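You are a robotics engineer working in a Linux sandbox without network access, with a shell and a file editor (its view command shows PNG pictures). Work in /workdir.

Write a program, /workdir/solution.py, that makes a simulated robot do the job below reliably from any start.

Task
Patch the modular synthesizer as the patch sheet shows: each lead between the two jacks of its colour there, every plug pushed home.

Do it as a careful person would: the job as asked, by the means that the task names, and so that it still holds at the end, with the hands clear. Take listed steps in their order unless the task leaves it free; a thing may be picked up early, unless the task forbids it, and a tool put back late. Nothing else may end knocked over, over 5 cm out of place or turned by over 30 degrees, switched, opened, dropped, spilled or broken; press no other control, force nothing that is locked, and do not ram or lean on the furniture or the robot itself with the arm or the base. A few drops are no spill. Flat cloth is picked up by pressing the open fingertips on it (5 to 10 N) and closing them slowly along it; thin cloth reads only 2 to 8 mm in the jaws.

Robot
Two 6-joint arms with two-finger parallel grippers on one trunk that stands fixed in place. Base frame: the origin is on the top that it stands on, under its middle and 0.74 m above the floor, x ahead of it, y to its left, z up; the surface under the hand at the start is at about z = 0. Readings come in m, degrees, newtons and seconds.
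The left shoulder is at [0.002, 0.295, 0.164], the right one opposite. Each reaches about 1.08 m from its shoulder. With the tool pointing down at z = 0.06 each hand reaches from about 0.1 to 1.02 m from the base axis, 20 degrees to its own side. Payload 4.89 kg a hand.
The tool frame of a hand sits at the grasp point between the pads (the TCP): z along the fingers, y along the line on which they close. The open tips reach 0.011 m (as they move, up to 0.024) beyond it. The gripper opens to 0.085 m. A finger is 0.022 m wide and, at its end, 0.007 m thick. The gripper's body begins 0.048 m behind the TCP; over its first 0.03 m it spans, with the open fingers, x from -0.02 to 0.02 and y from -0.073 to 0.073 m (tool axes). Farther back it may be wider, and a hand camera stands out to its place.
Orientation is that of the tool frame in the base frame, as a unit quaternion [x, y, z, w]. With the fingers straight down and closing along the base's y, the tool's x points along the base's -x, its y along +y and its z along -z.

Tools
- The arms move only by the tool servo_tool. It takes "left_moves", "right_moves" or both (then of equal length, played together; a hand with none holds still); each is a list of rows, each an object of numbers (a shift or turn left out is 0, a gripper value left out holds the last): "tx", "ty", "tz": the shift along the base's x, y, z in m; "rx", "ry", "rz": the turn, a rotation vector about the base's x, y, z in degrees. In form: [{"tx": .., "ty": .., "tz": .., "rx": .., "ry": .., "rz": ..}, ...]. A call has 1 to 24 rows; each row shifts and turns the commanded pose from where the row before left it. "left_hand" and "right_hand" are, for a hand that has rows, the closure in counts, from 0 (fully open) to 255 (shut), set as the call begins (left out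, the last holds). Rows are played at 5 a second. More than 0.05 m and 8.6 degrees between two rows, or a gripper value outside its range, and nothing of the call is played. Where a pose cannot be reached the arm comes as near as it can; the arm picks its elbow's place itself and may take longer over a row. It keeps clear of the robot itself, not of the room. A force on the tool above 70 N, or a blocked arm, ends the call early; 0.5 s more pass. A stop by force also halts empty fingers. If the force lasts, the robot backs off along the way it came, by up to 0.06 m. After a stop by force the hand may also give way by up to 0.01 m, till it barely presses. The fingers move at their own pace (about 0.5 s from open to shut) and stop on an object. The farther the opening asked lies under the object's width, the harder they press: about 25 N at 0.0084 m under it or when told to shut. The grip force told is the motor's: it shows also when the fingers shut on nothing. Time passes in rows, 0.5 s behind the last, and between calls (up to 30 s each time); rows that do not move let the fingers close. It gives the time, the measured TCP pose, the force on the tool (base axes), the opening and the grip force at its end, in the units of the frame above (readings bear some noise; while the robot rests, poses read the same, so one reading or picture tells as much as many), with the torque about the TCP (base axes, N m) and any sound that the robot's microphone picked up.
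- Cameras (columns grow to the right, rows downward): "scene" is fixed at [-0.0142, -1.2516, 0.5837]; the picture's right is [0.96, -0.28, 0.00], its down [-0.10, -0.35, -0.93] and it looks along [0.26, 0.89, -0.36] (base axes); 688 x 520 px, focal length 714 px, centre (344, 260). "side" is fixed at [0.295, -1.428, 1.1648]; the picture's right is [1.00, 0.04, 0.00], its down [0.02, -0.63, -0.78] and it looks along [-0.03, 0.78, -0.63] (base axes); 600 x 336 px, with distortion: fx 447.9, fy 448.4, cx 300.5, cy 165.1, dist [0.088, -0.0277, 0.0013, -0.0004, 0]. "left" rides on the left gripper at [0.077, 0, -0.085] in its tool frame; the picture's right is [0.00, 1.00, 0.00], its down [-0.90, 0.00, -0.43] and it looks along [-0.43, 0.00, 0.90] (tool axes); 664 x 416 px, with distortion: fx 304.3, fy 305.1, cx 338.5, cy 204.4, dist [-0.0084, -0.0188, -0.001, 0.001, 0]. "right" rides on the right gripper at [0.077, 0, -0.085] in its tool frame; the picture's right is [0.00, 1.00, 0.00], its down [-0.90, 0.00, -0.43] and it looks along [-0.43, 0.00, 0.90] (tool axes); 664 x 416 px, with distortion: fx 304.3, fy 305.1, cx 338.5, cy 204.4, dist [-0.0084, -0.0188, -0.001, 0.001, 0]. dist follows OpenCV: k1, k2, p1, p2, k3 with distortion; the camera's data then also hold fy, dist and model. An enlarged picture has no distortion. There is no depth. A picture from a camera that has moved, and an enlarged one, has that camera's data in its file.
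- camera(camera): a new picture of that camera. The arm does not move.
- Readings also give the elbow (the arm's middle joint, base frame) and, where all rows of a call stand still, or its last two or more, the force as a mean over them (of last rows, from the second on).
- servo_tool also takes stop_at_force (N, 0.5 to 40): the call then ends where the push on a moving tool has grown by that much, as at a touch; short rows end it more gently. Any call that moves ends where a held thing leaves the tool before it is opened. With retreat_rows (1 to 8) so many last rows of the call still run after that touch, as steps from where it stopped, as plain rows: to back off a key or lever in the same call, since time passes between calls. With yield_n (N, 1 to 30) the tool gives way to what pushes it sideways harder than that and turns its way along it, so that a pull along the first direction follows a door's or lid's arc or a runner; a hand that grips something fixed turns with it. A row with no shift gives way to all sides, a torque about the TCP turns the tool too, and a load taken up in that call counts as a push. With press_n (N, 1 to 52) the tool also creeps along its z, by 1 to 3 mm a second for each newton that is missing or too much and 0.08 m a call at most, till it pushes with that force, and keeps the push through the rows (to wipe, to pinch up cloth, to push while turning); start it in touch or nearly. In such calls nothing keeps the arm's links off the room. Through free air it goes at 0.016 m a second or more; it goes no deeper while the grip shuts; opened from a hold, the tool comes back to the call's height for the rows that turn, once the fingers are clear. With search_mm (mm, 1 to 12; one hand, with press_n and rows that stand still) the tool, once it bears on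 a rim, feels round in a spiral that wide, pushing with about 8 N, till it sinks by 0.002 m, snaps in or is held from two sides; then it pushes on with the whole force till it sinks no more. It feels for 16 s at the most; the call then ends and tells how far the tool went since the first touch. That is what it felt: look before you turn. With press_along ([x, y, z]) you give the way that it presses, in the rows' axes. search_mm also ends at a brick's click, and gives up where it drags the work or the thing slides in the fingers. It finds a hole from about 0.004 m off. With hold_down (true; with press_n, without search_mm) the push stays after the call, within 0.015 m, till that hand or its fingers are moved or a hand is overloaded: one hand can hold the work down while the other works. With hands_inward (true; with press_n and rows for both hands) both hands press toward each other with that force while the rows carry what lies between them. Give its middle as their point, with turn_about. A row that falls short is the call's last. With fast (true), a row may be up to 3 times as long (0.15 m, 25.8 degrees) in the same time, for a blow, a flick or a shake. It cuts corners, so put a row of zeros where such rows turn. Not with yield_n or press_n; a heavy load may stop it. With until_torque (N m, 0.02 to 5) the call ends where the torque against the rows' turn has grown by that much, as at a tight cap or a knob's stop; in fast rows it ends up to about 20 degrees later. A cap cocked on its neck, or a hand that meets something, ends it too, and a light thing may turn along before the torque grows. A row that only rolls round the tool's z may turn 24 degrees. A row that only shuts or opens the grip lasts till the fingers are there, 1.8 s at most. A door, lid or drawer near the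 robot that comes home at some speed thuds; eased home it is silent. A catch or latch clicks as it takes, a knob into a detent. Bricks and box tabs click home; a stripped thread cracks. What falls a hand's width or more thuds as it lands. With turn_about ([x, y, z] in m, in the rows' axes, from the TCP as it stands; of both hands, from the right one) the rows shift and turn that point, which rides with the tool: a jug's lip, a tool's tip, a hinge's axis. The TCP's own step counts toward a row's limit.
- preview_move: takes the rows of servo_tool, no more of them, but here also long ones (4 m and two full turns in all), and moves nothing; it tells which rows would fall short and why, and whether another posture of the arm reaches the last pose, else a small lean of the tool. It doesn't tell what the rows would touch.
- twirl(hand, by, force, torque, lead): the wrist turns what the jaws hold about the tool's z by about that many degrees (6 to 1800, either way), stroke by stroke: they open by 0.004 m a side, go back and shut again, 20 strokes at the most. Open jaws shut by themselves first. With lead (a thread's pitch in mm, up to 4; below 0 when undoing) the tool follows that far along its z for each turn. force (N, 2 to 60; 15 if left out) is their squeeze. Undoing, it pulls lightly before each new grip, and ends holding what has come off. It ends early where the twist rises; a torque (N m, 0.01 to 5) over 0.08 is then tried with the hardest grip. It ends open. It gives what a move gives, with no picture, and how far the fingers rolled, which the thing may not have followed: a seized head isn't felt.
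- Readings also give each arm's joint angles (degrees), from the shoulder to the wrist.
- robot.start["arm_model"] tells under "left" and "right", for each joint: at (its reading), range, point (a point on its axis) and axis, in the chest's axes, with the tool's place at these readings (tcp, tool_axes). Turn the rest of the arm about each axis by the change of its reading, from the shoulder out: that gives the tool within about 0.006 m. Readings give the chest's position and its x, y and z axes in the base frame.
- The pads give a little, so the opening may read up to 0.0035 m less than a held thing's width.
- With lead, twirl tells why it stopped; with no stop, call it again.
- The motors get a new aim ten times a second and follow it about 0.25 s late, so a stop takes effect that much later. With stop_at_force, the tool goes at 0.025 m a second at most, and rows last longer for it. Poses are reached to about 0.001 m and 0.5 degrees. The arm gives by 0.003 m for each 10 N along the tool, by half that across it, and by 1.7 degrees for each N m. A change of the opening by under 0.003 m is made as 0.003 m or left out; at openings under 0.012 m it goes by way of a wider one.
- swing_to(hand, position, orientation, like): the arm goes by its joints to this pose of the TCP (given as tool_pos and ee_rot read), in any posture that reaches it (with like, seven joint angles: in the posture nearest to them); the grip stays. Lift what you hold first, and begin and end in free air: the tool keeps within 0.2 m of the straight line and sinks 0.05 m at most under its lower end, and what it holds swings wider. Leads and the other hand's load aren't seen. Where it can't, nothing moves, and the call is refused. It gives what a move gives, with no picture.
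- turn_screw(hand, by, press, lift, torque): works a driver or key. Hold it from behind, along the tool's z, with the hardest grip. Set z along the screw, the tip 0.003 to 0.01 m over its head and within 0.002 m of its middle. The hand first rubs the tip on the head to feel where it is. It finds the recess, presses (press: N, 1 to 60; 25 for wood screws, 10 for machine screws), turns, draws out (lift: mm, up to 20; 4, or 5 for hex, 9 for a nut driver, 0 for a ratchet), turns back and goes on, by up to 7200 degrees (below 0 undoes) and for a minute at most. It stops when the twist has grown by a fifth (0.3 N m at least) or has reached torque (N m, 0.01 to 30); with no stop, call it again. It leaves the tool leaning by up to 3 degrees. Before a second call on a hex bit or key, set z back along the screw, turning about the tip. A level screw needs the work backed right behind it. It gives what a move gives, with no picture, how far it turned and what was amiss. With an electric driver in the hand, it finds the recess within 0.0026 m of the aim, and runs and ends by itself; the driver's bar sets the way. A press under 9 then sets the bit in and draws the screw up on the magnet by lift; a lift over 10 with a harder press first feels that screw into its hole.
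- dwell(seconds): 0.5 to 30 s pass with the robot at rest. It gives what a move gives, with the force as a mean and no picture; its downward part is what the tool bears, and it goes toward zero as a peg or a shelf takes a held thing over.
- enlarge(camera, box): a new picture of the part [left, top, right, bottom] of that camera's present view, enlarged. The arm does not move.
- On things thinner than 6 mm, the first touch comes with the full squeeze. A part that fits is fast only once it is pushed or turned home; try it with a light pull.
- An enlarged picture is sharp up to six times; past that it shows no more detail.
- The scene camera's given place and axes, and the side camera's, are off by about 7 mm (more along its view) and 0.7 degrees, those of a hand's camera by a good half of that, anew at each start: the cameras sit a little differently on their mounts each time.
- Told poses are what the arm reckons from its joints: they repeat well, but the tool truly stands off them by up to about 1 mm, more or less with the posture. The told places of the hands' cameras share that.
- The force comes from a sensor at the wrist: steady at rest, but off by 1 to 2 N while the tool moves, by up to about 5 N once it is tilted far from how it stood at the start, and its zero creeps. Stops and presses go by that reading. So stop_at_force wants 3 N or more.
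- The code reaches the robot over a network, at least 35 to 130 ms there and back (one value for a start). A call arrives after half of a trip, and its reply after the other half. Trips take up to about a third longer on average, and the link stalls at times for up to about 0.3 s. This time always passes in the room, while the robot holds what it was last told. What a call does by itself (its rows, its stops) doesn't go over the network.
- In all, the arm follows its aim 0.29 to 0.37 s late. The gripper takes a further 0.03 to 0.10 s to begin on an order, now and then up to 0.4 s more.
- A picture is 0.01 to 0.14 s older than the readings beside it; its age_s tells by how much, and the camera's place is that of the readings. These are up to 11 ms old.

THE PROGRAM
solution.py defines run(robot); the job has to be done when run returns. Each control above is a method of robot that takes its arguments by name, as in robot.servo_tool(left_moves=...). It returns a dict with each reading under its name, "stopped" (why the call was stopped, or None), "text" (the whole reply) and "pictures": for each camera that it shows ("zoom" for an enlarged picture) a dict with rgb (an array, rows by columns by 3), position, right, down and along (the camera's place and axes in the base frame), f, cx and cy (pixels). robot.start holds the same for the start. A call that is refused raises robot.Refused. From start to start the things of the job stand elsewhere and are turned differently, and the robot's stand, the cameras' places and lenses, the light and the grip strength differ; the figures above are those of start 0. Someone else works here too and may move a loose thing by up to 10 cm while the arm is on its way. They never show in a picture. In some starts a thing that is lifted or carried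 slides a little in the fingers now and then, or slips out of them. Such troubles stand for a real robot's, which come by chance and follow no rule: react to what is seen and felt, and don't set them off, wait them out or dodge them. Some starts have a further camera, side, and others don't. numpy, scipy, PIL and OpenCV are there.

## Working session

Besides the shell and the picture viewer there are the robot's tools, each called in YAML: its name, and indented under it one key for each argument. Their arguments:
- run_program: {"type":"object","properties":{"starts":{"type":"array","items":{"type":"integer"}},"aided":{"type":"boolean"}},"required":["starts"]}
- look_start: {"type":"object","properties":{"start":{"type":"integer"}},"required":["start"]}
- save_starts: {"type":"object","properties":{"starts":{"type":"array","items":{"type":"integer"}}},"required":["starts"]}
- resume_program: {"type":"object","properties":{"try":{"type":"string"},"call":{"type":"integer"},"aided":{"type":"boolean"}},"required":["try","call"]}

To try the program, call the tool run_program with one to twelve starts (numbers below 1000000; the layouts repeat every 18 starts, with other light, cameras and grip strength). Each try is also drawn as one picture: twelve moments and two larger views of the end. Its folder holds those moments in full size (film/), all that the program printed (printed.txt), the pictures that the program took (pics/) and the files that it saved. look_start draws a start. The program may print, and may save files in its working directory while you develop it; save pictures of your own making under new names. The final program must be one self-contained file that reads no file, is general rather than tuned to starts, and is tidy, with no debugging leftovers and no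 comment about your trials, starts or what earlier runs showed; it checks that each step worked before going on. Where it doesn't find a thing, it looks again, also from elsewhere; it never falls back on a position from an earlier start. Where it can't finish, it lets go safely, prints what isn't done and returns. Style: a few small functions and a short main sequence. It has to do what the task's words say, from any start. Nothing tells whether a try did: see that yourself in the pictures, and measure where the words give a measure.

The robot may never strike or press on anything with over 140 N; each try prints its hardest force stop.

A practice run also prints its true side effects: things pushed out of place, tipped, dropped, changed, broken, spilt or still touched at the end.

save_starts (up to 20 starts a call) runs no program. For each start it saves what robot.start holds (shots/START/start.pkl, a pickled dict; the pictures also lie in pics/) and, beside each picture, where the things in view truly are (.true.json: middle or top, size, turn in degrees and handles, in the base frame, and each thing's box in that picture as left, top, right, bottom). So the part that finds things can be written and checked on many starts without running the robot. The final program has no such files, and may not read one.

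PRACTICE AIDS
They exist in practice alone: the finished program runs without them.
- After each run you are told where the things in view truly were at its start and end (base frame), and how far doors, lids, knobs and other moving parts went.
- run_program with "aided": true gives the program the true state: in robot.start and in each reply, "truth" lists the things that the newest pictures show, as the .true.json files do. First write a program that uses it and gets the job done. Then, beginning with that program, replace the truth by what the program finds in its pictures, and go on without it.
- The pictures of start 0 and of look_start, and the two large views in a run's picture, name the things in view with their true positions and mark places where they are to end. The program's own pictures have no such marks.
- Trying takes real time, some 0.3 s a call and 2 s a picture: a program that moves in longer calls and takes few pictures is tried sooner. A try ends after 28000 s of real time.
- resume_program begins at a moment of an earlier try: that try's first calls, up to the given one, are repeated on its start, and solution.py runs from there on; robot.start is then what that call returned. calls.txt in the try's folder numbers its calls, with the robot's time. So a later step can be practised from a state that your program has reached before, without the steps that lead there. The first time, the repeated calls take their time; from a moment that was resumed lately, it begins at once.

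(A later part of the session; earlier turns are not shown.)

run_program:
  starts: [19,20,31,3,4,6,7,8,12,32,23,28]
  aided: true

```text
start 19: the program ran to its end; ended at 1463 s after 676 calls; force stops 0; side effects: none; picture: runs/028_start19/film.png
truly, at the start (base frame, m): red patch lead middle [0.236, 0.181, 0.003]; red plug middle [0.211, 0.087, 0.006], turned 138.0 degrees; red plug middle [0.251, 0.085, 0.006], turned 144.0 degrees; yellow patch lead middle [0.287, -0.355, 0.003]; yellow plug middle [0.215, -0.29, 0.006], turned 162.0 degrees; yellow plug middle [0.247, -0.266, 0.006], turned 46.0 degrees; blue patch lead middle [0.475, -0.398, 0.003]; blue plug middle [0.458, -0.303, 0.006], turned 56.0 degrees; blue plug middle [0.498, -0.303, 0.006], turned 151.0 degrees; green patch lead middle [0.245, -0.275, 0.004]; green plug middle [0.202, -0.186, 0.006], turned 115.0 degrees; green plug middle [0.242, -0.182, 0.006], turned 175.0 degrees; orange patch lead middle [0.381, 0.248, 0.003]; orange plug middle [0.408, 0.155, 0.006], turned 160.0 degrees; orange plug middle [0.443, 0.174, 0.006], turned 49.0 degrees; purple patch lead middle [0.414, -0.392, 0.003]
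truly, at the end (base frame, m): red patch lead middle [0.39, 0.084, 0.103]; red plug middle [0.326, 0.087, 0.059], turned -153.0 degrees; red plug middle [0.363, 0.026, 0.059], turned 166.0 degrees; yellow patch lead middle [0.331, -0.02, 0.078]; yellow plug middle [0.326, 0.057, 0.059], turned 36.0 degrees; yellow plug middle [0.363, -0.096, 0.059], turned 35.0 degrees; blue patch lead middle [0.391, 0.024, 0.103]; blue plug middle [0.363, -0.034, 0.059], turned 45.0 degrees; blue plug middle [0.326, 0.026, 0.059], turned 87.0 degrees; green patch lead middle [0.326, -0.099, 0.081]; green plug middle [0.326, -0.035, 0.059], turned 57.0 degrees; green plug middle [0.363, -0.157, 0.059], turned 30.0 degrees; orange patch lead middle [0.38, -0.119, 0.13]; orange plug middle [0.326, -0.096, 0.059], turned -141.0 degrees; orange plug middle [0.363, -0.187, 0.059], turned 176.0 degrees; purple patch lead middle [0.394, -0.091, 0.099]
All leads are patched.
cpu 41

start 20: the program ran to its end; ended at 1455 s after 662 calls; force stops 0; side effects: none; picture: runs/028_start20/film.png
truly, at the start (base frame, m): red patch lead middle [0.198, 0.231, 0.003]; red plug middle [0.153, 0.145, 0.006], turned 125.0 degrees; red plug middle [0.191, 0.134, 0.006], turned 131.0 degrees; yellow patch lead middle [0.089, -0.194, 0.003]; yellow plug middle [0.055, -0.104, 0.006], turned 153.0 degrees; yellow plug middle [0.094, -0.098, 0.006], turned 27.0 degrees; blue patch lead middle [0.523, -0.281, 0.003]; blue plug middle [0.483, -0.192, 0.006], turned 93.0 degrees; blue plug middle [0.522, -0.183, 0.006], turned 163.0 degrees; green patch lead middle [0.202, -0.218, 0.003]; green plug middle [0.156, -0.133, 0.006], turned 53.0 degrees; green plug middle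 [0.195, -0.122, 0.006], turned 159.0 degrees; orange patch lead middle [0.338, 0.361, 0.003]; orange plug middle [0.342, 0.264, 0.006], turned 146.0 degrees; orange plug middle [0.381, 0.273, 0.006], turned 35.0 degrees; purple patch lead middle [0.403, -0.281, 0.003]
truly, at the end (base frame, m): red patch lead middle [0.337, 0.187, 0.111]; red plug middle [0.276, 0.187, 0.059], turned -131.0 degrees; red plug middle [0.313, 0.126, 0.059], turned 161.0 degrees; yellow patch lead middle [0.281, 0.079, 0.074]; yellow plug middle [0.276, 0.157, 0.059], turned 57.0 degrees; yellow plug middle [0.313, 0.004, 0.059], turned 26.0 degrees; blue patch lead middle [0.34, 0.122, 0.107]; blue plug middle [0.313, 0.066, 0.059], turned 49.0 degrees; blue plug middle [0.276, 0.126, 0.059], turned 84.0 degrees; green patch lead middle [0.34, 0.024, 0.106]; green plug middle [0.313, -0.057, 0.059], turned 43.0 degrees; green plug middle [0.276, 0.065, 0.059], turned 92.0 degrees; orange patch lead middle [0.334, -0.021, 0.128]; orange plug middle [0.276, 0.004, 0.059], turned -152.0 degrees; orange plug middle [0.313, -0.087, 0.059], turned 158.0 degrees; purple patch lead middle [0.344, 0.007, 0.101]
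All leads are patched.
cpu 44

start 31: the program ran to its end; ended at 1510 s after 708 calls; force stops 0; side effects: none; picture: runs/028_start31/film.png
truly, at the start (base frame, m): red patch lead middle [0.213, 0.317, 0.003]; red plug middle [0.186, 0.224, 0.006], turned 136.0 degrees; red plug middle [0.226, 0.221, 0.006], turned 142.0 degrees; yellow patch lead middle [0.1, -0.176, 0.003]; yellow plug middle [0.14, -0.088, 0.006], turned 108.0 degrees; yellow plug middle [0.172, -0.111, 0.006], turned -18.0 degrees; blue patch lead middle [0.56, -0.301, 0.003]; blue plug middle [0.541, -0.206, 0.006], turned 80.0 degrees; blue plug middle [0.581, -0.206, 0.006], turned 150.0 degrees; green patch lead middle [0.305, -0.321, 0.003]; green plug middle [0.302, -0.224, 0.006], turned 27.0 degrees; green plug middle [0.341, -0.231, 0.006], turned 133.0 degrees; orange patch lead middle [0.303, 0.309, 0.003]; orange plug middle [0.357, 0.228, 0.006], turned 42.0 degrees; purple patch lead middle [0.385, -0.299, 0.003]; purple plug middle [0.386, -0.202, 0.006], turned 132.0 degrees
truly, at the end (base frame, m): red patch lead middle [0.389, 0.135, 0.107]; red plug middle [0.326, 0.137, 0.059], turned -155.0 degrees; red plug middle [0.363, 0.076, 0.059], turned 156.0 degrees; yellow patch lead middle [0.335, 0.032, 0.077]; yellow plug middle [0.326, 0.107, 0.059], turned 67.0 degrees; yellow plug middle [0.363, -0.046, 0.059], turned 18.0 degrees; blue patch lead middle [0.39, 0.074, 0.104]; blue plug middle [0.363, 0.015, 0.059], turned 57.0 degrees; blue plug middle [0.326, 0.076, 0.059], turned 78.0 degrees; green patch lead middle [0.39, -0.026, 0.105]; green plug middle [0.363, -0.107, 0.059], turned 50.0 degrees; green plug middle [0.326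, 0.015, 0.059], turned 84.0 degrees; orange patch lead middle [0.385, -0.071, 0.125]; orange plug middle [0.326, -0.046, 0.059], turned -146.0 degrees; orange plug middle [0.363, -0.137, 0.059], turned 160.0 degrees; purple patch lead middle [0.394, -0.044, 0.102]
Trouble: the orange plug no longer lies where it did.
Trouble: the orange plug no longer lies where it did.
All leads are patched.
cpu 44

start 3: the program ran to its end; ended at 1413 s after 656 calls; force stops 0; side effects: none; picture: runs/028_start3/film.png
truly, at the start (base frame, m): red patch lead middle [0.172, 0.245, 0.003]; red plug middle [0.11, 0.171, 0.006], turned 113.0 degrees; red plug middle [0.145, 0.152, 0.006], turned 119.0 degrees; yellow patch lead middle [0.22, -0.205, 0.003]; yellow plug middle [0.169, -0.124, 0.006], turned 170.0 degrees; yellow plug middle [0.206, -0.108, 0.006], turned 33.0 degrees; blue patch lead middle [0.425, -0.294, 0.003]; blue plug middle [0.435, -0.201, 0.006], turned 125.0 degrees; blue plug middle [0.474, -0.207, 0.006], turned 145.0 degrees; green patch lead middle [0.287, -0.275, 0.003]; green plug middle [0.247, -0.186, 0.006], turned 63.0 degrees; green plug middle [0.286, -0.178, 0.006], turned 165.0 degrees; orange patch lead middle [0.233, 0.334, 0.003]; orange plug middle [0.234, 0.236, 0.006], turned 144.0 degrees; orange plug middle [0.273, 0.245, 0.006], turned 33.0 degrees; purple patch lead middle [0.355, -0.295, 0.003]
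truly, at the end (base frame, m): red patch lead middle [0.303, 0.138, 0.078]; red plug middle [0.313, 0.126, 0.059], turned -149.0 degrees; red plug middle [0.276, 0.187, 0.059], turned -115.0 degrees; yellow patch lead middle [0.335, 0.099, 0.089]; yellow plug middle [0.313, 0.004, 0.059], turned 39.0 degrees; yellow plug middle [0.276, 0.157, 0.059], turned 108.0 degrees; blue patch lead middle [0.34, 0.123, 0.102]; blue plug middle [0.313, 0.066, 0.059], turned 45.0 degrees; blue plug middle [0.276, 0.126, 0.059], turned 88.0 degrees; green patch lead middle [0.34, 0.024, 0.105]; green plug middle [0.313, -0.057, 0.059], turned 49.0 degrees; green plug middle [0.276, 0.065, 0.059], turned 88.0 degrees; orange patch lead middle [0.334, -0.02, 0.127]; orange plug middle [0.276, 0.004, 0.059], turned -146.0 degrees; orange plug middle [0.313, -0.087, 0.059], turned 161.0 degrees; purple patch lead middle [0.344, 0.006, 0.1]
All leads are patched.
cpu 43

start 4: the program ran to its end; ended at 1404 s after 683 calls; force stops 0; side effects: none; picture: runs/028_start4/film.png
truly, at the start (base frame, m): red patch lead middle [0.303, 0.381, 0.003]; red plug middle [0.267, 0.291, 0.006], turned 131.0 degrees; red plug middle [0.306, 0.284, 0.006], turned 137.0 degrees; yellow patch lead middle [0.232, -0.213, 0.003]; yellow plug middle [0.171, -0.138, 0.006], turned 76.0 degrees; yellow plug middle [0.207, -0.12, 0.006], turned 52.0 degrees; blue patch lead middle [0.485, -0.218, 0.003]; blue plug middle [0.46, -0.124, 0.006], turned 84.0 degrees; blue plug middle [0.5, -0.122, 0.006], turned 154.0 degrees; green patch lead middle [0.282, -0.24, 0.004]; green plug middle [0.267, -0.146, 0.006], turned -172.0 degrees; green plug middle [0.304, -0.143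, 0.005], turned 175.0 degrees; orange patch lead middle [0.43, 0.344, 0.003]; orange plug middle [0.432, 0.246, 0.006], turned 145.0 degrees; orange plug middle [0.471, 0.256, 0.006], turned 34.0 degrees; purple patch lead middle [0.345, -0.246, 0.003]
truly, at the end (base frame, m): red patch lead middle [0.354, 0.14, 0.078]; red plug middle [0.363, 0.126, 0.059], turned -153.0 degrees; red plug middle [0.326, 0.187, 0.059], turned -103.0 degrees; yellow patch lead middle [0.386, 0.097, 0.104]; yellow plug middle [0.363, 0.004, 0.059], turned 47.0 degrees; yellow plug middle [0.326, 0.157, 0.059], turned 91.0 degrees; blue patch lead middle [0.389, 0.122, 0.095]; blue plug middle [0.363, 0.065, 0.059], turned 53.0 degrees; blue plug middle [0.326, 0.126, 0.059], turned 52.0 degrees; green patch lead middle [0.39, 0.024, 0.108]; green plug middle [0.363, -0.056, 0.059], turned 37.0 degrees; green plug middle [0.326, 0.065, 0.059], turned 92.0 degrees; orange patch lead middle [0.384, -0.02, 0.126]; orange plug middle [0.326, 0.004, 0.059], turned -145.0 degrees; orange plug middle [0.363, -0.087, 0.059], turned 161.0 degrees; purple patch lead middle [0.395, 0.005, 0.103]
All leads are patched.
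cpu 47

start 6: the program ran to its end; ended at 1568 s after 725 calls; force stops 0; side effects: none; picture: runs/028_start6/film.png
truly, at the start (base frame, m): red patch lead middle [0.161, 0.273, 0.003]; red plug middle [0.127, 0.182, 0.006], turned 132.0 degrees; red plug middle [0.166, 0.176, 0.006], turned 138.0 degrees; yellow patch lead middle [0.171, -0.237, 0.003]; yellow plug middle [0.135, -0.147, 0.006], turned 154.0 degrees; yellow plug middle [0.174, -0.14, 0.006], turned 28.0 degrees; blue patch lead middle [0.606, -0.255, 0.003]; blue plug middle [0.548, -0.178, 0.006], turned 106.0 degrees; blue plug middle [0.584, -0.161, 0.006], turned 176.0 degrees; green patch lead middle [0.313, -0.277, 0.003]; green plug middle [0.307, -0.18, 0.006], turned 22.0 degrees; green plug middle [0.346, -0.185, 0.006], turned 143.0 degrees; orange patch lead middle [0.391, 0.395, 0.003]; orange plug middle [0.416, 0.301, 0.006], turned 159.0 degrees; orange plug middle [0.452, 0.32, 0.006], turned 48.0 degrees; purple patch lead middle [0.374, -0.311, 0.003]
truly, at the end (base frame, m): red patch lead middle [0.354, 0.139, 0.078]; red plug middle [0.363, 0.126, 0.059], turned -148.0 degrees; red plug middle [0.326, 0.187, 0.059], turned -109.0 degrees; yellow patch lead middle [0.386, 0.095, 0.088]; yellow plug middle [0.363, 0.004, 0.059], turned 46.0 degrees; yellow plug middle [0.326, 0.157, 0.059], turned 87.0 degrees; blue patch lead middle [0.377, 0.057, 0.102]; blue plug middle [0.326, 0.126, 0.059], turned -69.0 degrees; blue plug middle [0.363, 0.065, 0.059], turned 57.0 degrees; green patch lead middle [0.39, 0.024, 0.109]; green plug middle [0.363, -0.056, 0.059], turned 39.0 degrees; green plug middle [0.326, 0.065, 0.059], turned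 92.0 degrees; orange patch lead middle [0.382, -0.019, 0.129]; orange plug middle [0.326, 0.004, 0.059], turned -149.0 degrees; orange plug middle [0.363, -0.087, 0.059], turned 177.0 degrees; purple patch lead middle [0.393, 0.007, 0.107]
Trouble: a move was stopped (stopped in row 2 (right hand): the held thing left the tool; the commanded pose is now the measured one).
All leads are patched.
cpu 44

start 7: the program ran to its end; ended at 1449 s after 669 calls; force stops 0; side effects: none; picture: runs/028_start7/film.png
truly, at the start (base frame, m): red patch lead middle [0.12, 0.219, 0.003]; red plug middle [0.152, 0.127, 0.006], turned 172.0 degrees; red plug middle [0.186, 0.147, 0.006], turned 178.0 degrees; yellow patch lead middle [0.206, -0.383, 0.003]; yellow plug middle [0.194, -0.287, 0.006], turned 139.0 degrees; yellow plug middle [0.234, -0.291, 0.006], turned 13.0 degrees; blue patch lead middle [0.489, -0.338, 0.003]; blue plug middle [0.528, -0.249, 0.006], turned -17.0 degrees; blue plug middle [0.56, -0.272, 0.006], turned 125.0 degrees; green patch lead middle [0.307, -0.337, 0.003]; green plug middle [0.276, -0.245, 0.006], turned 44.0 degrees; green plug middle [0.316, -0.241, 0.006], turned 150.0 degrees; orange patch lead middle [0.41, 0.303, 0.003]; orange plug middle [0.399, 0.207, 0.006], turned 137.0 degrees; orange plug middle [0.438, 0.21, 0.006], turned 26.0 degrees; purple patch lead middle [0.474, -0.349, 0.006]
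truly, at the end (base frame, m): red patch lead middle [0.349, 0.036, 0.076]; red plug middle [0.363, 0.026, 0.059], turned -163.0 degrees; red plug middle [0.326, 0.087, 0.059], turned -138.0 degrees; yellow patch lead middle [0.387, -0.003, 0.102]; yellow plug middle [0.363, -0.096, 0.059], turned 57.0 degrees; yellow plug middle [0.326, 0.057, 0.059], turned 95.0 degrees; blue patch lead middle [0.389, 0.025, 0.098]; blue plug middle [0.363, -0.034, 0.059], turned 56.0 degrees; blue plug middle [0.326, 0.026, 0.059], turned 69.0 degrees; green patch lead middle [0.39, -0.076, 0.105]; green plug middle [0.363, -0.157, 0.059], turned 52.0 degrees; green plug middle [0.326, -0.035, 0.059], turned 83.0 degrees; orange patch lead middle [0.383, -0.118, 0.127]; orange plug middle [0.326, -0.096, 0.059], turned -148.0 degrees; orange plug middle [0.363, -0.187, 0.059], turned 178.0 degrees; purple patch lead middle [0.394, -0.094, 0.101]
All leads are patched.
cpu 43

start 8: the program ran to its end; ended at 1415 s after 673 calls; force stops 0; side effects: none; picture: runs/028_start8/film.png
truly, at the start (base frame, m): red patch lead middle [0.215, 0.165, 0.003]; red plug middle [0.213, 0.067, 0.006], turned 152.0 degrees; red plug middle [0.252, 0.075, 0.006], turned 158.0 degrees; yellow patch lead middle [0.228, -0.375, 0.003]; yellow plug middle [0.193, -0.285, 0.006], turned 121.0 degrees; yellow plug middle [0.232, -0.278, 0.006], turned 63.0 degrees; blue patch lead middle [0.536, -0.437, 0.003]; blue plug middle [0.475, -0.362, 0.006], turned 108.0 degrees; blue plug middle [0.51, -0.343, 0.006], turned 178.0 degrees; green patch lead middle [0.266, -0.457, 0.003]; green plug middle [0.294, -0.364, 0.006], turned -9.0 degrees; green plug middle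 [0.329, -0.384, 0.006], turned 109.0 degrees; orange patch lead middle [0.381, 0.209, 0.003]; orange plug middle [0.421, 0.121, 0.006], turned 33.0 degrees; purple patch lead middle [0.386, -0.433, 0.003]; purple plug middle [0.368, -0.338, 0.006], turned 143.0 degrees
truly, at the end (base frame, m): red patch lead middle [0.386, 0.039, 0.108]; red plug middle [0.326, 0.037, 0.059], turned -126.0 degrees; red plug middle [0.363, -0.024, 0.059], turned 173.0 degrees; yellow patch lead middle [0.332, -0.069, 0.078]; yellow plug middle [0.326, 0.007, 0.059], turned 51.0 degrees; yellow plug middle [0.363, -0.146, 0.059], turned 27.0 degrees; blue patch lead middle [0.391, -0.028, 0.104]; blue plug middle [0.363, -0.085, 0.059], turned 45.0 degrees; blue plug middle [0.326, -0.024, 0.059], turned 86.0 degrees; green patch lead middle [0.325, -0.151, 0.08]; green plug middle [0.326, -0.085, 0.059], turned 42.0 degrees; green plug middle [0.363, -0.207, 0.059], turned 25.0 degrees; orange patch lead middle [0.379, -0.17, 0.131]; orange plug middle [0.326, -0.146, 0.059], turned -118.0 degrees; orange plug middle [0.363, -0.237, 0.059], turned 160.0 degrees; purple patch lead middle [0.394, -0.141, 0.098]
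All leads are patched.
cpu 42

start 12: the program ran to its end; ended at 1457 s after 669 calls; force stops 0; side effects: none; picture: runs/028_start12/film.png
truly, at the start (base frame, m): red patch lead middle [0.166, 0.124, 0.003]; red plug middle [0.174, 0.027, 0.006], turned 157.0 degrees; red plug middle [0.212, 0.038, 0.006], turned 163.0 degrees; yellow patch lead middle [0.2, -0.428, 0.003]; yellow plug middle [0.175, -0.334, 0.006], turned 147.0 degrees; yellow plug middle [0.215, -0.332, 0.006], turned 21.0 degrees; blue patch lead middle [0.496, -0.463, 0.003]; blue plug middle [0.486, -0.367, 0.006], turned 52.0 degrees; blue plug middle [0.525, -0.371, 0.006], turned 147.0 degrees; green patch lead middle [0.296, -0.336, 0.003]; green plug middle [0.236, -0.259, 0.006], turned 63.0 degrees; green plug middle [0.272, -0.242, 0.006], turned 169.0 degrees; orange patch lead middle [0.39, 0.266, 0.003]; orange plug middle [0.376, 0.17, 0.006], turned 135.0 degrees; orange plug middle [0.416, 0.172, 0.006], turned 24.0 degrees; purple patch lead middle [0.366, -0.455, 0.003]
truly, at the end (base frame, m): red patch lead middle [0.385, 0.038, 0.112]; red plug middle [0.326, 0.037, 0.059], turned -118.0 degrees; red plug middle [0.363, -0.024, 0.059], turned 156.0 degrees; yellow patch lead middle [0.386, -0.054, 0.105]; yellow plug middle [0.363, -0.146, 0.059], turned 54.0 degrees; yellow plug middle [0.326, 0.007, 0.059], turned 98.0 degrees; blue patch lead middle [0.39, -0.026, 0.105]; blue plug middle [0.363, -0.084, 0.059], turned 50.0 degrees; blue plug middle [0.326, -0.024, 0.059], turned 85.0 degrees; green patch lead middle [0.39, -0.125, 0.105]; green plug middle [0.363, -0.206, 0.059], turned 47.0 degrees; green plug middle [0.326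, -0.085, 0.059], turned 97.0 degrees; orange patch lead middle [0.387, -0.166, 0.118]; orange plug middle [0.326, -0.146, 0.059], turned -133.0 degrees; orange plug middle [0.363, -0.237, 0.059], turned 173.0 degrees; purple patch lead middle [0.394, -0.14, 0.101]
All leads are patched.
cpu 42

start 32: the program ran to its end; ended at 1499 s after 668 calls; force stops 0; side effects: none; picture: runs/028_start32/film.png
truly, at the start (base frame, m): red patch lead middle [0.125, 0.229, 0.003]; red plug middle [0.126, 0.132, 0.006], turned 153.0 degrees; red plug middle [0.165, 0.141, 0.006], turned 159.0 degrees; yellow patch lead middle [0.012, -0.223, 0.003]; yellow plug middle [0.049, -0.134, 0.006], turned 109.0 degrees; yellow plug middle [0.082, -0.156, 0.006], turned -16.0 degrees; blue patch lead middle [0.399, -0.321, 0.003]; blue plug middle [0.364, -0.231, 0.006], turned 90.0 degrees; blue plug middle [0.404, -0.224, 0.006], turned 160.0 degrees; green patch lead middle [0.122, -0.143, 0.003]; green plug middle [0.081, -0.055, 0.006], turned 43.0 degrees; green plug middle [0.12, -0.046, 0.006], turned 164.0 degrees; orange patch lead middle [0.205, 0.339, 0.003]; orange plug middle [0.176, 0.246, 0.006], turned 126.0 degrees; purple patch lead middle [0.272, -0.254, 0.003]; purple plug middle [0.281, -0.158, 0.006], turned 126.0 degrees
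truly, at the end (base frame, m): red patch lead middle [0.289, 0.185, 0.106]; red plug middle [0.226, 0.187, 0.059], turned -133.0 degrees; red plug middle [0.263, 0.126, 0.059], turned 159.0 degrees; yellow patch lead middle [0.29, 0.09, 0.105]; yellow plug middle [0.263, 0.004, 0.059], turned -35.0 degrees; yellow plug middle [0.226, 0.157, 0.059], turned 42.0 degrees; blue patch lead middle [0.289, 0.122, 0.112]; blue plug middle [0.263, 0.065, 0.059], turned 46.0 degrees; blue plug middle [0.226, 0.126, 0.059], turned 85.0 degrees; green patch lead middle [0.222, 0.0, 0.085]; green plug middle [0.226, 0.065, 0.059], turned 46.0 degrees; green plug middle [0.263, -0.057, 0.059], turned 30.0 degrees; orange patch lead middle [0.226, -0.046, 0.079]; orange plug middle [0.263, -0.087, 0.059], turned -145.0 degrees; orange plug middle [0.226, 0.004, 0.059], turned -135.0 degrees; purple patch lead middle [0.294, 0.009, 0.1]
All leads are patched.
cpu 45

start 23: the program ran to its end; ended at 1487 s after 685 calls; force stops 0; side effects: none; picture: runs/028_start23/film.png
truly, at the start (base frame, m): red patch lead middle [0.224, 0.276, 0.003]; red plug middle [0.182, 0.188, 0.006], turned 127.0 degrees; red plug middle [0.221, 0.179, 0.006], turned 133.0 degrees; yellow patch lead middle [0.212, -0.313, 0.003]; yellow plug middle [0.182, -0.225, 0.006], turned 172.0 degrees; yellow plug middle [0.22, -0.215, 0.006], turned 22.0 degrees; blue patch lead middle [0.462, -0.398, 0.003]; blue plug middle [0.455, -0.302, 0.006], turned 72.0 degrees; blue plug middle [0.495, -0.307, 0.006], turned 143.0 degrees; green patch lead middle [0.256, -0.394, 0.003]; green plug middle [0.242, -0.297, 0.006], turned 83.0 degrees; green plug middle [0.282,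 -0.3, 0.006], turned 148.0 degrees; orange patch lead middle [0.387, 0.31, 0.003]; orange plug middle [0.361, 0.217, 0.006], turned 128.0 degrees; orange plug middle [0.401, 0.214, 0.006], turned 17.0 degrees; purple patch lead middle [0.328, -0.342, 0.003]
truly, at the end (base frame, m): red patch lead middle [0.315, 0.048, 0.081]; red plug middle [0.313, 0.026, 0.059], turned -150.0 degrees; red plug middle [0.276, 0.087, 0.059], turned -84.0 degrees; yellow patch lead middle [0.338, -0.007, 0.103]; yellow plug middle [0.313, -0.096, 0.059], turned 43.0 degrees; yellow plug middle [0.276, 0.057, 0.059], turned 84.0 degrees; blue patch lead middle [0.34, 0.023, 0.098]; blue plug middle [0.313, -0.035, 0.059], turned 45.0 degrees; blue plug middle [0.276, 0.026, 0.059], turned 87.0 degrees; green patch lead middle [0.339, -0.075, 0.105]; green plug middle [0.313, -0.157, 0.059], turned 65.0 degrees; green plug middle [0.276, -0.035, 0.059], turned 96.0 degrees; orange patch lead middle [0.328, -0.116, 0.129]; orange plug middle [0.276, -0.096, 0.059], turned -116.0 degrees; orange plug middle [0.313, -0.187, 0.059], turned -176.0 degrees; purple patch lead middle [0.275, -0.09, 0.071]
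All leads are patched.
cpu 44

start 28: the program ran to its end; ended at 1498 s after 677 calls; force stops 0; side effects: none; picture: runs/028_start28/film.png
truly, at the start (base frame, m): red patch lead middle [0.149, 0.267, 0.003]; red plug middle [0.183, 0.176, 0.006], turned 173.0 degrees; red plug middle [0.217, 0.197, 0.006], turned 179.0 degrees; yellow patch lead middle [0.155, -0.263, 0.003]; yellow plug middle [0.129, -0.17, 0.006], turned 147.0 degrees; yellow plug middle [0.169, -0.167, 0.006], turned 21.0 degrees; blue patch lead middle [0.419, -0.36, 0.003]; blue plug middle [0.424, -0.263, 0.006], turned 42.0 degrees; blue plug middle [0.463, -0.274, 0.006], turned 137.0 degrees; green patch lead middle [0.22, -0.321, 0.003]; green plug middle [0.248, -0.228, 0.006], turned 1.0 degrees; green plug middle [0.284, -0.247, 0.006], turned 123.0 degrees; orange patch lead middle [0.34, 0.344, 0.003]; orange plug middle [0.302, 0.255, 0.006], turned 120.0 degrees; orange plug middle [0.342, 0.247, 0.006], turned 9.0 degrees; purple patch lead middle [0.35, -0.342, 0.003]
truly, at the end (base frame, m): red patch lead middle [0.336, 0.137, 0.112]; red plug middle [0.276, 0.137, 0.059], turned -130.0 degrees; red plug middle [0.313, 0.076, 0.059], turned 158.0 degrees; yellow patch lead middle [0.283, 0.031, 0.078]; yellow plug middle [0.276, 0.107, 0.059], turned 44.0 degrees; yellow plug middle [0.313, -0.046, 0.059], turned 26.0 degrees; blue patch lead middle [0.34, 0.072, 0.106]; blue plug middle [0.313, 0.015, 0.059], turned 50.0 degrees; blue plug middle [0.276, 0.076, 0.059], turned 83.0 degrees; green patch lead middle [0.339, -0.025, 0.107]; green plug middle [0.313, -0.107, 0.059], turned 54.0 degrees; green plug middle [0.276, 0.015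, 0.059], turned 98.0 degrees; orange patch lead middle [0.334, -0.067, 0.124]; orange plug middle [0.276, -0.046, 0.059], turned -157.0 degrees; orange plug middle [0.313, -0.137, 0.059], turned -172.0 degrees; purple patch lead middle [0.344, -0.042, 0.1]
All leads are patched.
cpu 41
```

```bash
cd /workdir && cp -r src src_bak6 && ls src && wc -l src/* && cat mk.sh && python x/dig.py '028_*' 2>&1 | tail -80
```

```text
10_head.py
20_view.py
30_plugs.py
40_arm.py
50_survey.py
60_work.py
70_run.py
dev.py
  339 src/10_head.py
  223 src/20_view.py
  149 src/30_plugs.py
  262 src/40_arm.py
   82 src/50_survey.py
  572 src/60_work.py
   18 src/70_run.py
  158 src/dev.py
 1803 total
#!/bin/bash
# usage: mk.sh [extra files]; builds solution.py from src parts + dev + extras
cd /workdir
cat src/[0-9]*.py > tmp/lib_now.py
cat src/[0-9]*.py "$@" > solution.py
028_start3 |pick- rR50 rL95 [0] [12] |pick+ yL50 yR95 [1] [16] |pick+ bL50 bR95 [2] [14] |pick+ pL50 pR95 [7] [15] |pick+ gL50 gR95 [4] [18] |pick+ oR50 oL95 [6] [19] 

028_start4 |pick- rR50 rL95 nohole p36 [0] [12] |pick+ bL50 bR70 [2] [14] |pick+ yL50 yR95 [1] [16] |pick+ pL50 pR95 [7] [15] |pick+ gL50 gR95 [4] [18] |pick+ oR50 oL95 [6] [19] 

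028_start6 |pick- rR50 rL95 [0] [12] |pick+ EV(travel/hanging_plug/find_hanging  (right hand): the held thing left the tool; 'hear p47) T( now the measured one) p47) |pick+ bL50 bR95 nohole p73 [2] [14] |pick+ yL50 yR95 nohole p96 [1] [16] |pick+ pL50 pR95 [7] [15] |pick+ gL50 gR95 [4] [18] |pick+ oR50 oL95 [6] [19] 

028_start7 |pick- rL50 rR95 [0] [12] |pick+ bL50 bR95 [2] [14] |pick+ yL50 yR95 [1] [16] |pick+ pL50 pR95 [7] [15] |pick+ gL50 gR95 [4] [18] |pick+ oR50 oL95 [6] [19] 

028_start8 |pick+ rR50 rL70 [0] [12] |pick+ bL50 bR95 [2] [14] |pick- yL50 yR95 [1] [16] |pick+ pL50 pR95 [7] [15] |pick- gL50 gR95 [4] [18] |pick+ oR50 oL70 [6] [19] 

028_start12 |pick+ rR50 rL70 [0] [12] |pick+ bL50 bR95 [2] [14] |pick+ yL50 yR95 [1] [16] |pick+ pL50 pR95 [7] [15] |pick+ gL50 gR95 [4] [18] |pick+ oR50 oL70 [6] [19] 

028_start19 |pick+ rR50 rL95 nohole p36 [0] [12] |pick+ bL50 bR95 [2] [14] |pick- yL50 yR95 [1] [16] |pick+ pL50 pR95 [7] [15] |pick- gL50 gR95 [4] [18] |pick+ oR50 oL95 [6] [19] 

028_start20 |pick+ rR50 rL95 [0] [12] |pick- yL50 yR95 [1] [16] |pick+ bL50 bR95 [2] [14] |pick+ pL50 pR95 [7] [15] |pick+ gL50 gR95 [4] [18] |pick+ oR50 oL95 [6] [19] 

028_start23 |pick- rR50 rL95!p32 rL50 [0] [12] |pick+ bL50 bR95 [2] [14] |pick+ yL50 yR95 [1] [16] |pick- pL50 pR95 [7] [15] |pick+ gL50 gR95 [4] [18] |pick+ oR50 oL95!p155 oL50 [6] [19] 

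028_start28 |pick+ rR50 rL95 [0] [12] |pick+ bL50 bR95 [2] [14] |pick- yL50 yR95 [1] [16] |pick+ pL50 pR95 [7] [15] |pick+ gL50 gR95 [4] [18] |pick+ oR50 oL95 [6] [19] 

028_start31 |pick+ rR50 rL95 nohole p36 [0] [12] |pick+ bL50 bR95 [2] [14] |pick- yR50 yL95 [1] [16] |pick+ pL50 pR95 [7] [15] |pick+ gL50 gR95 [4] [18] |pick+ T(nger lies where it did p138) |pick+ T(nger lies where it did p144) |pick+ oR50 oL95 [6] [19] 

028_start32 |pick+ rR50 rL95 [0] [12] |pick+ yR50 yL95 [1] [16] |pick+ bL50 bR95 [2] [14] |pick+ pL50 pR95 [7] [15] |pick- gL50 gR95 [4] [18] |pick- oR50 oL95 [6] [19] 
```

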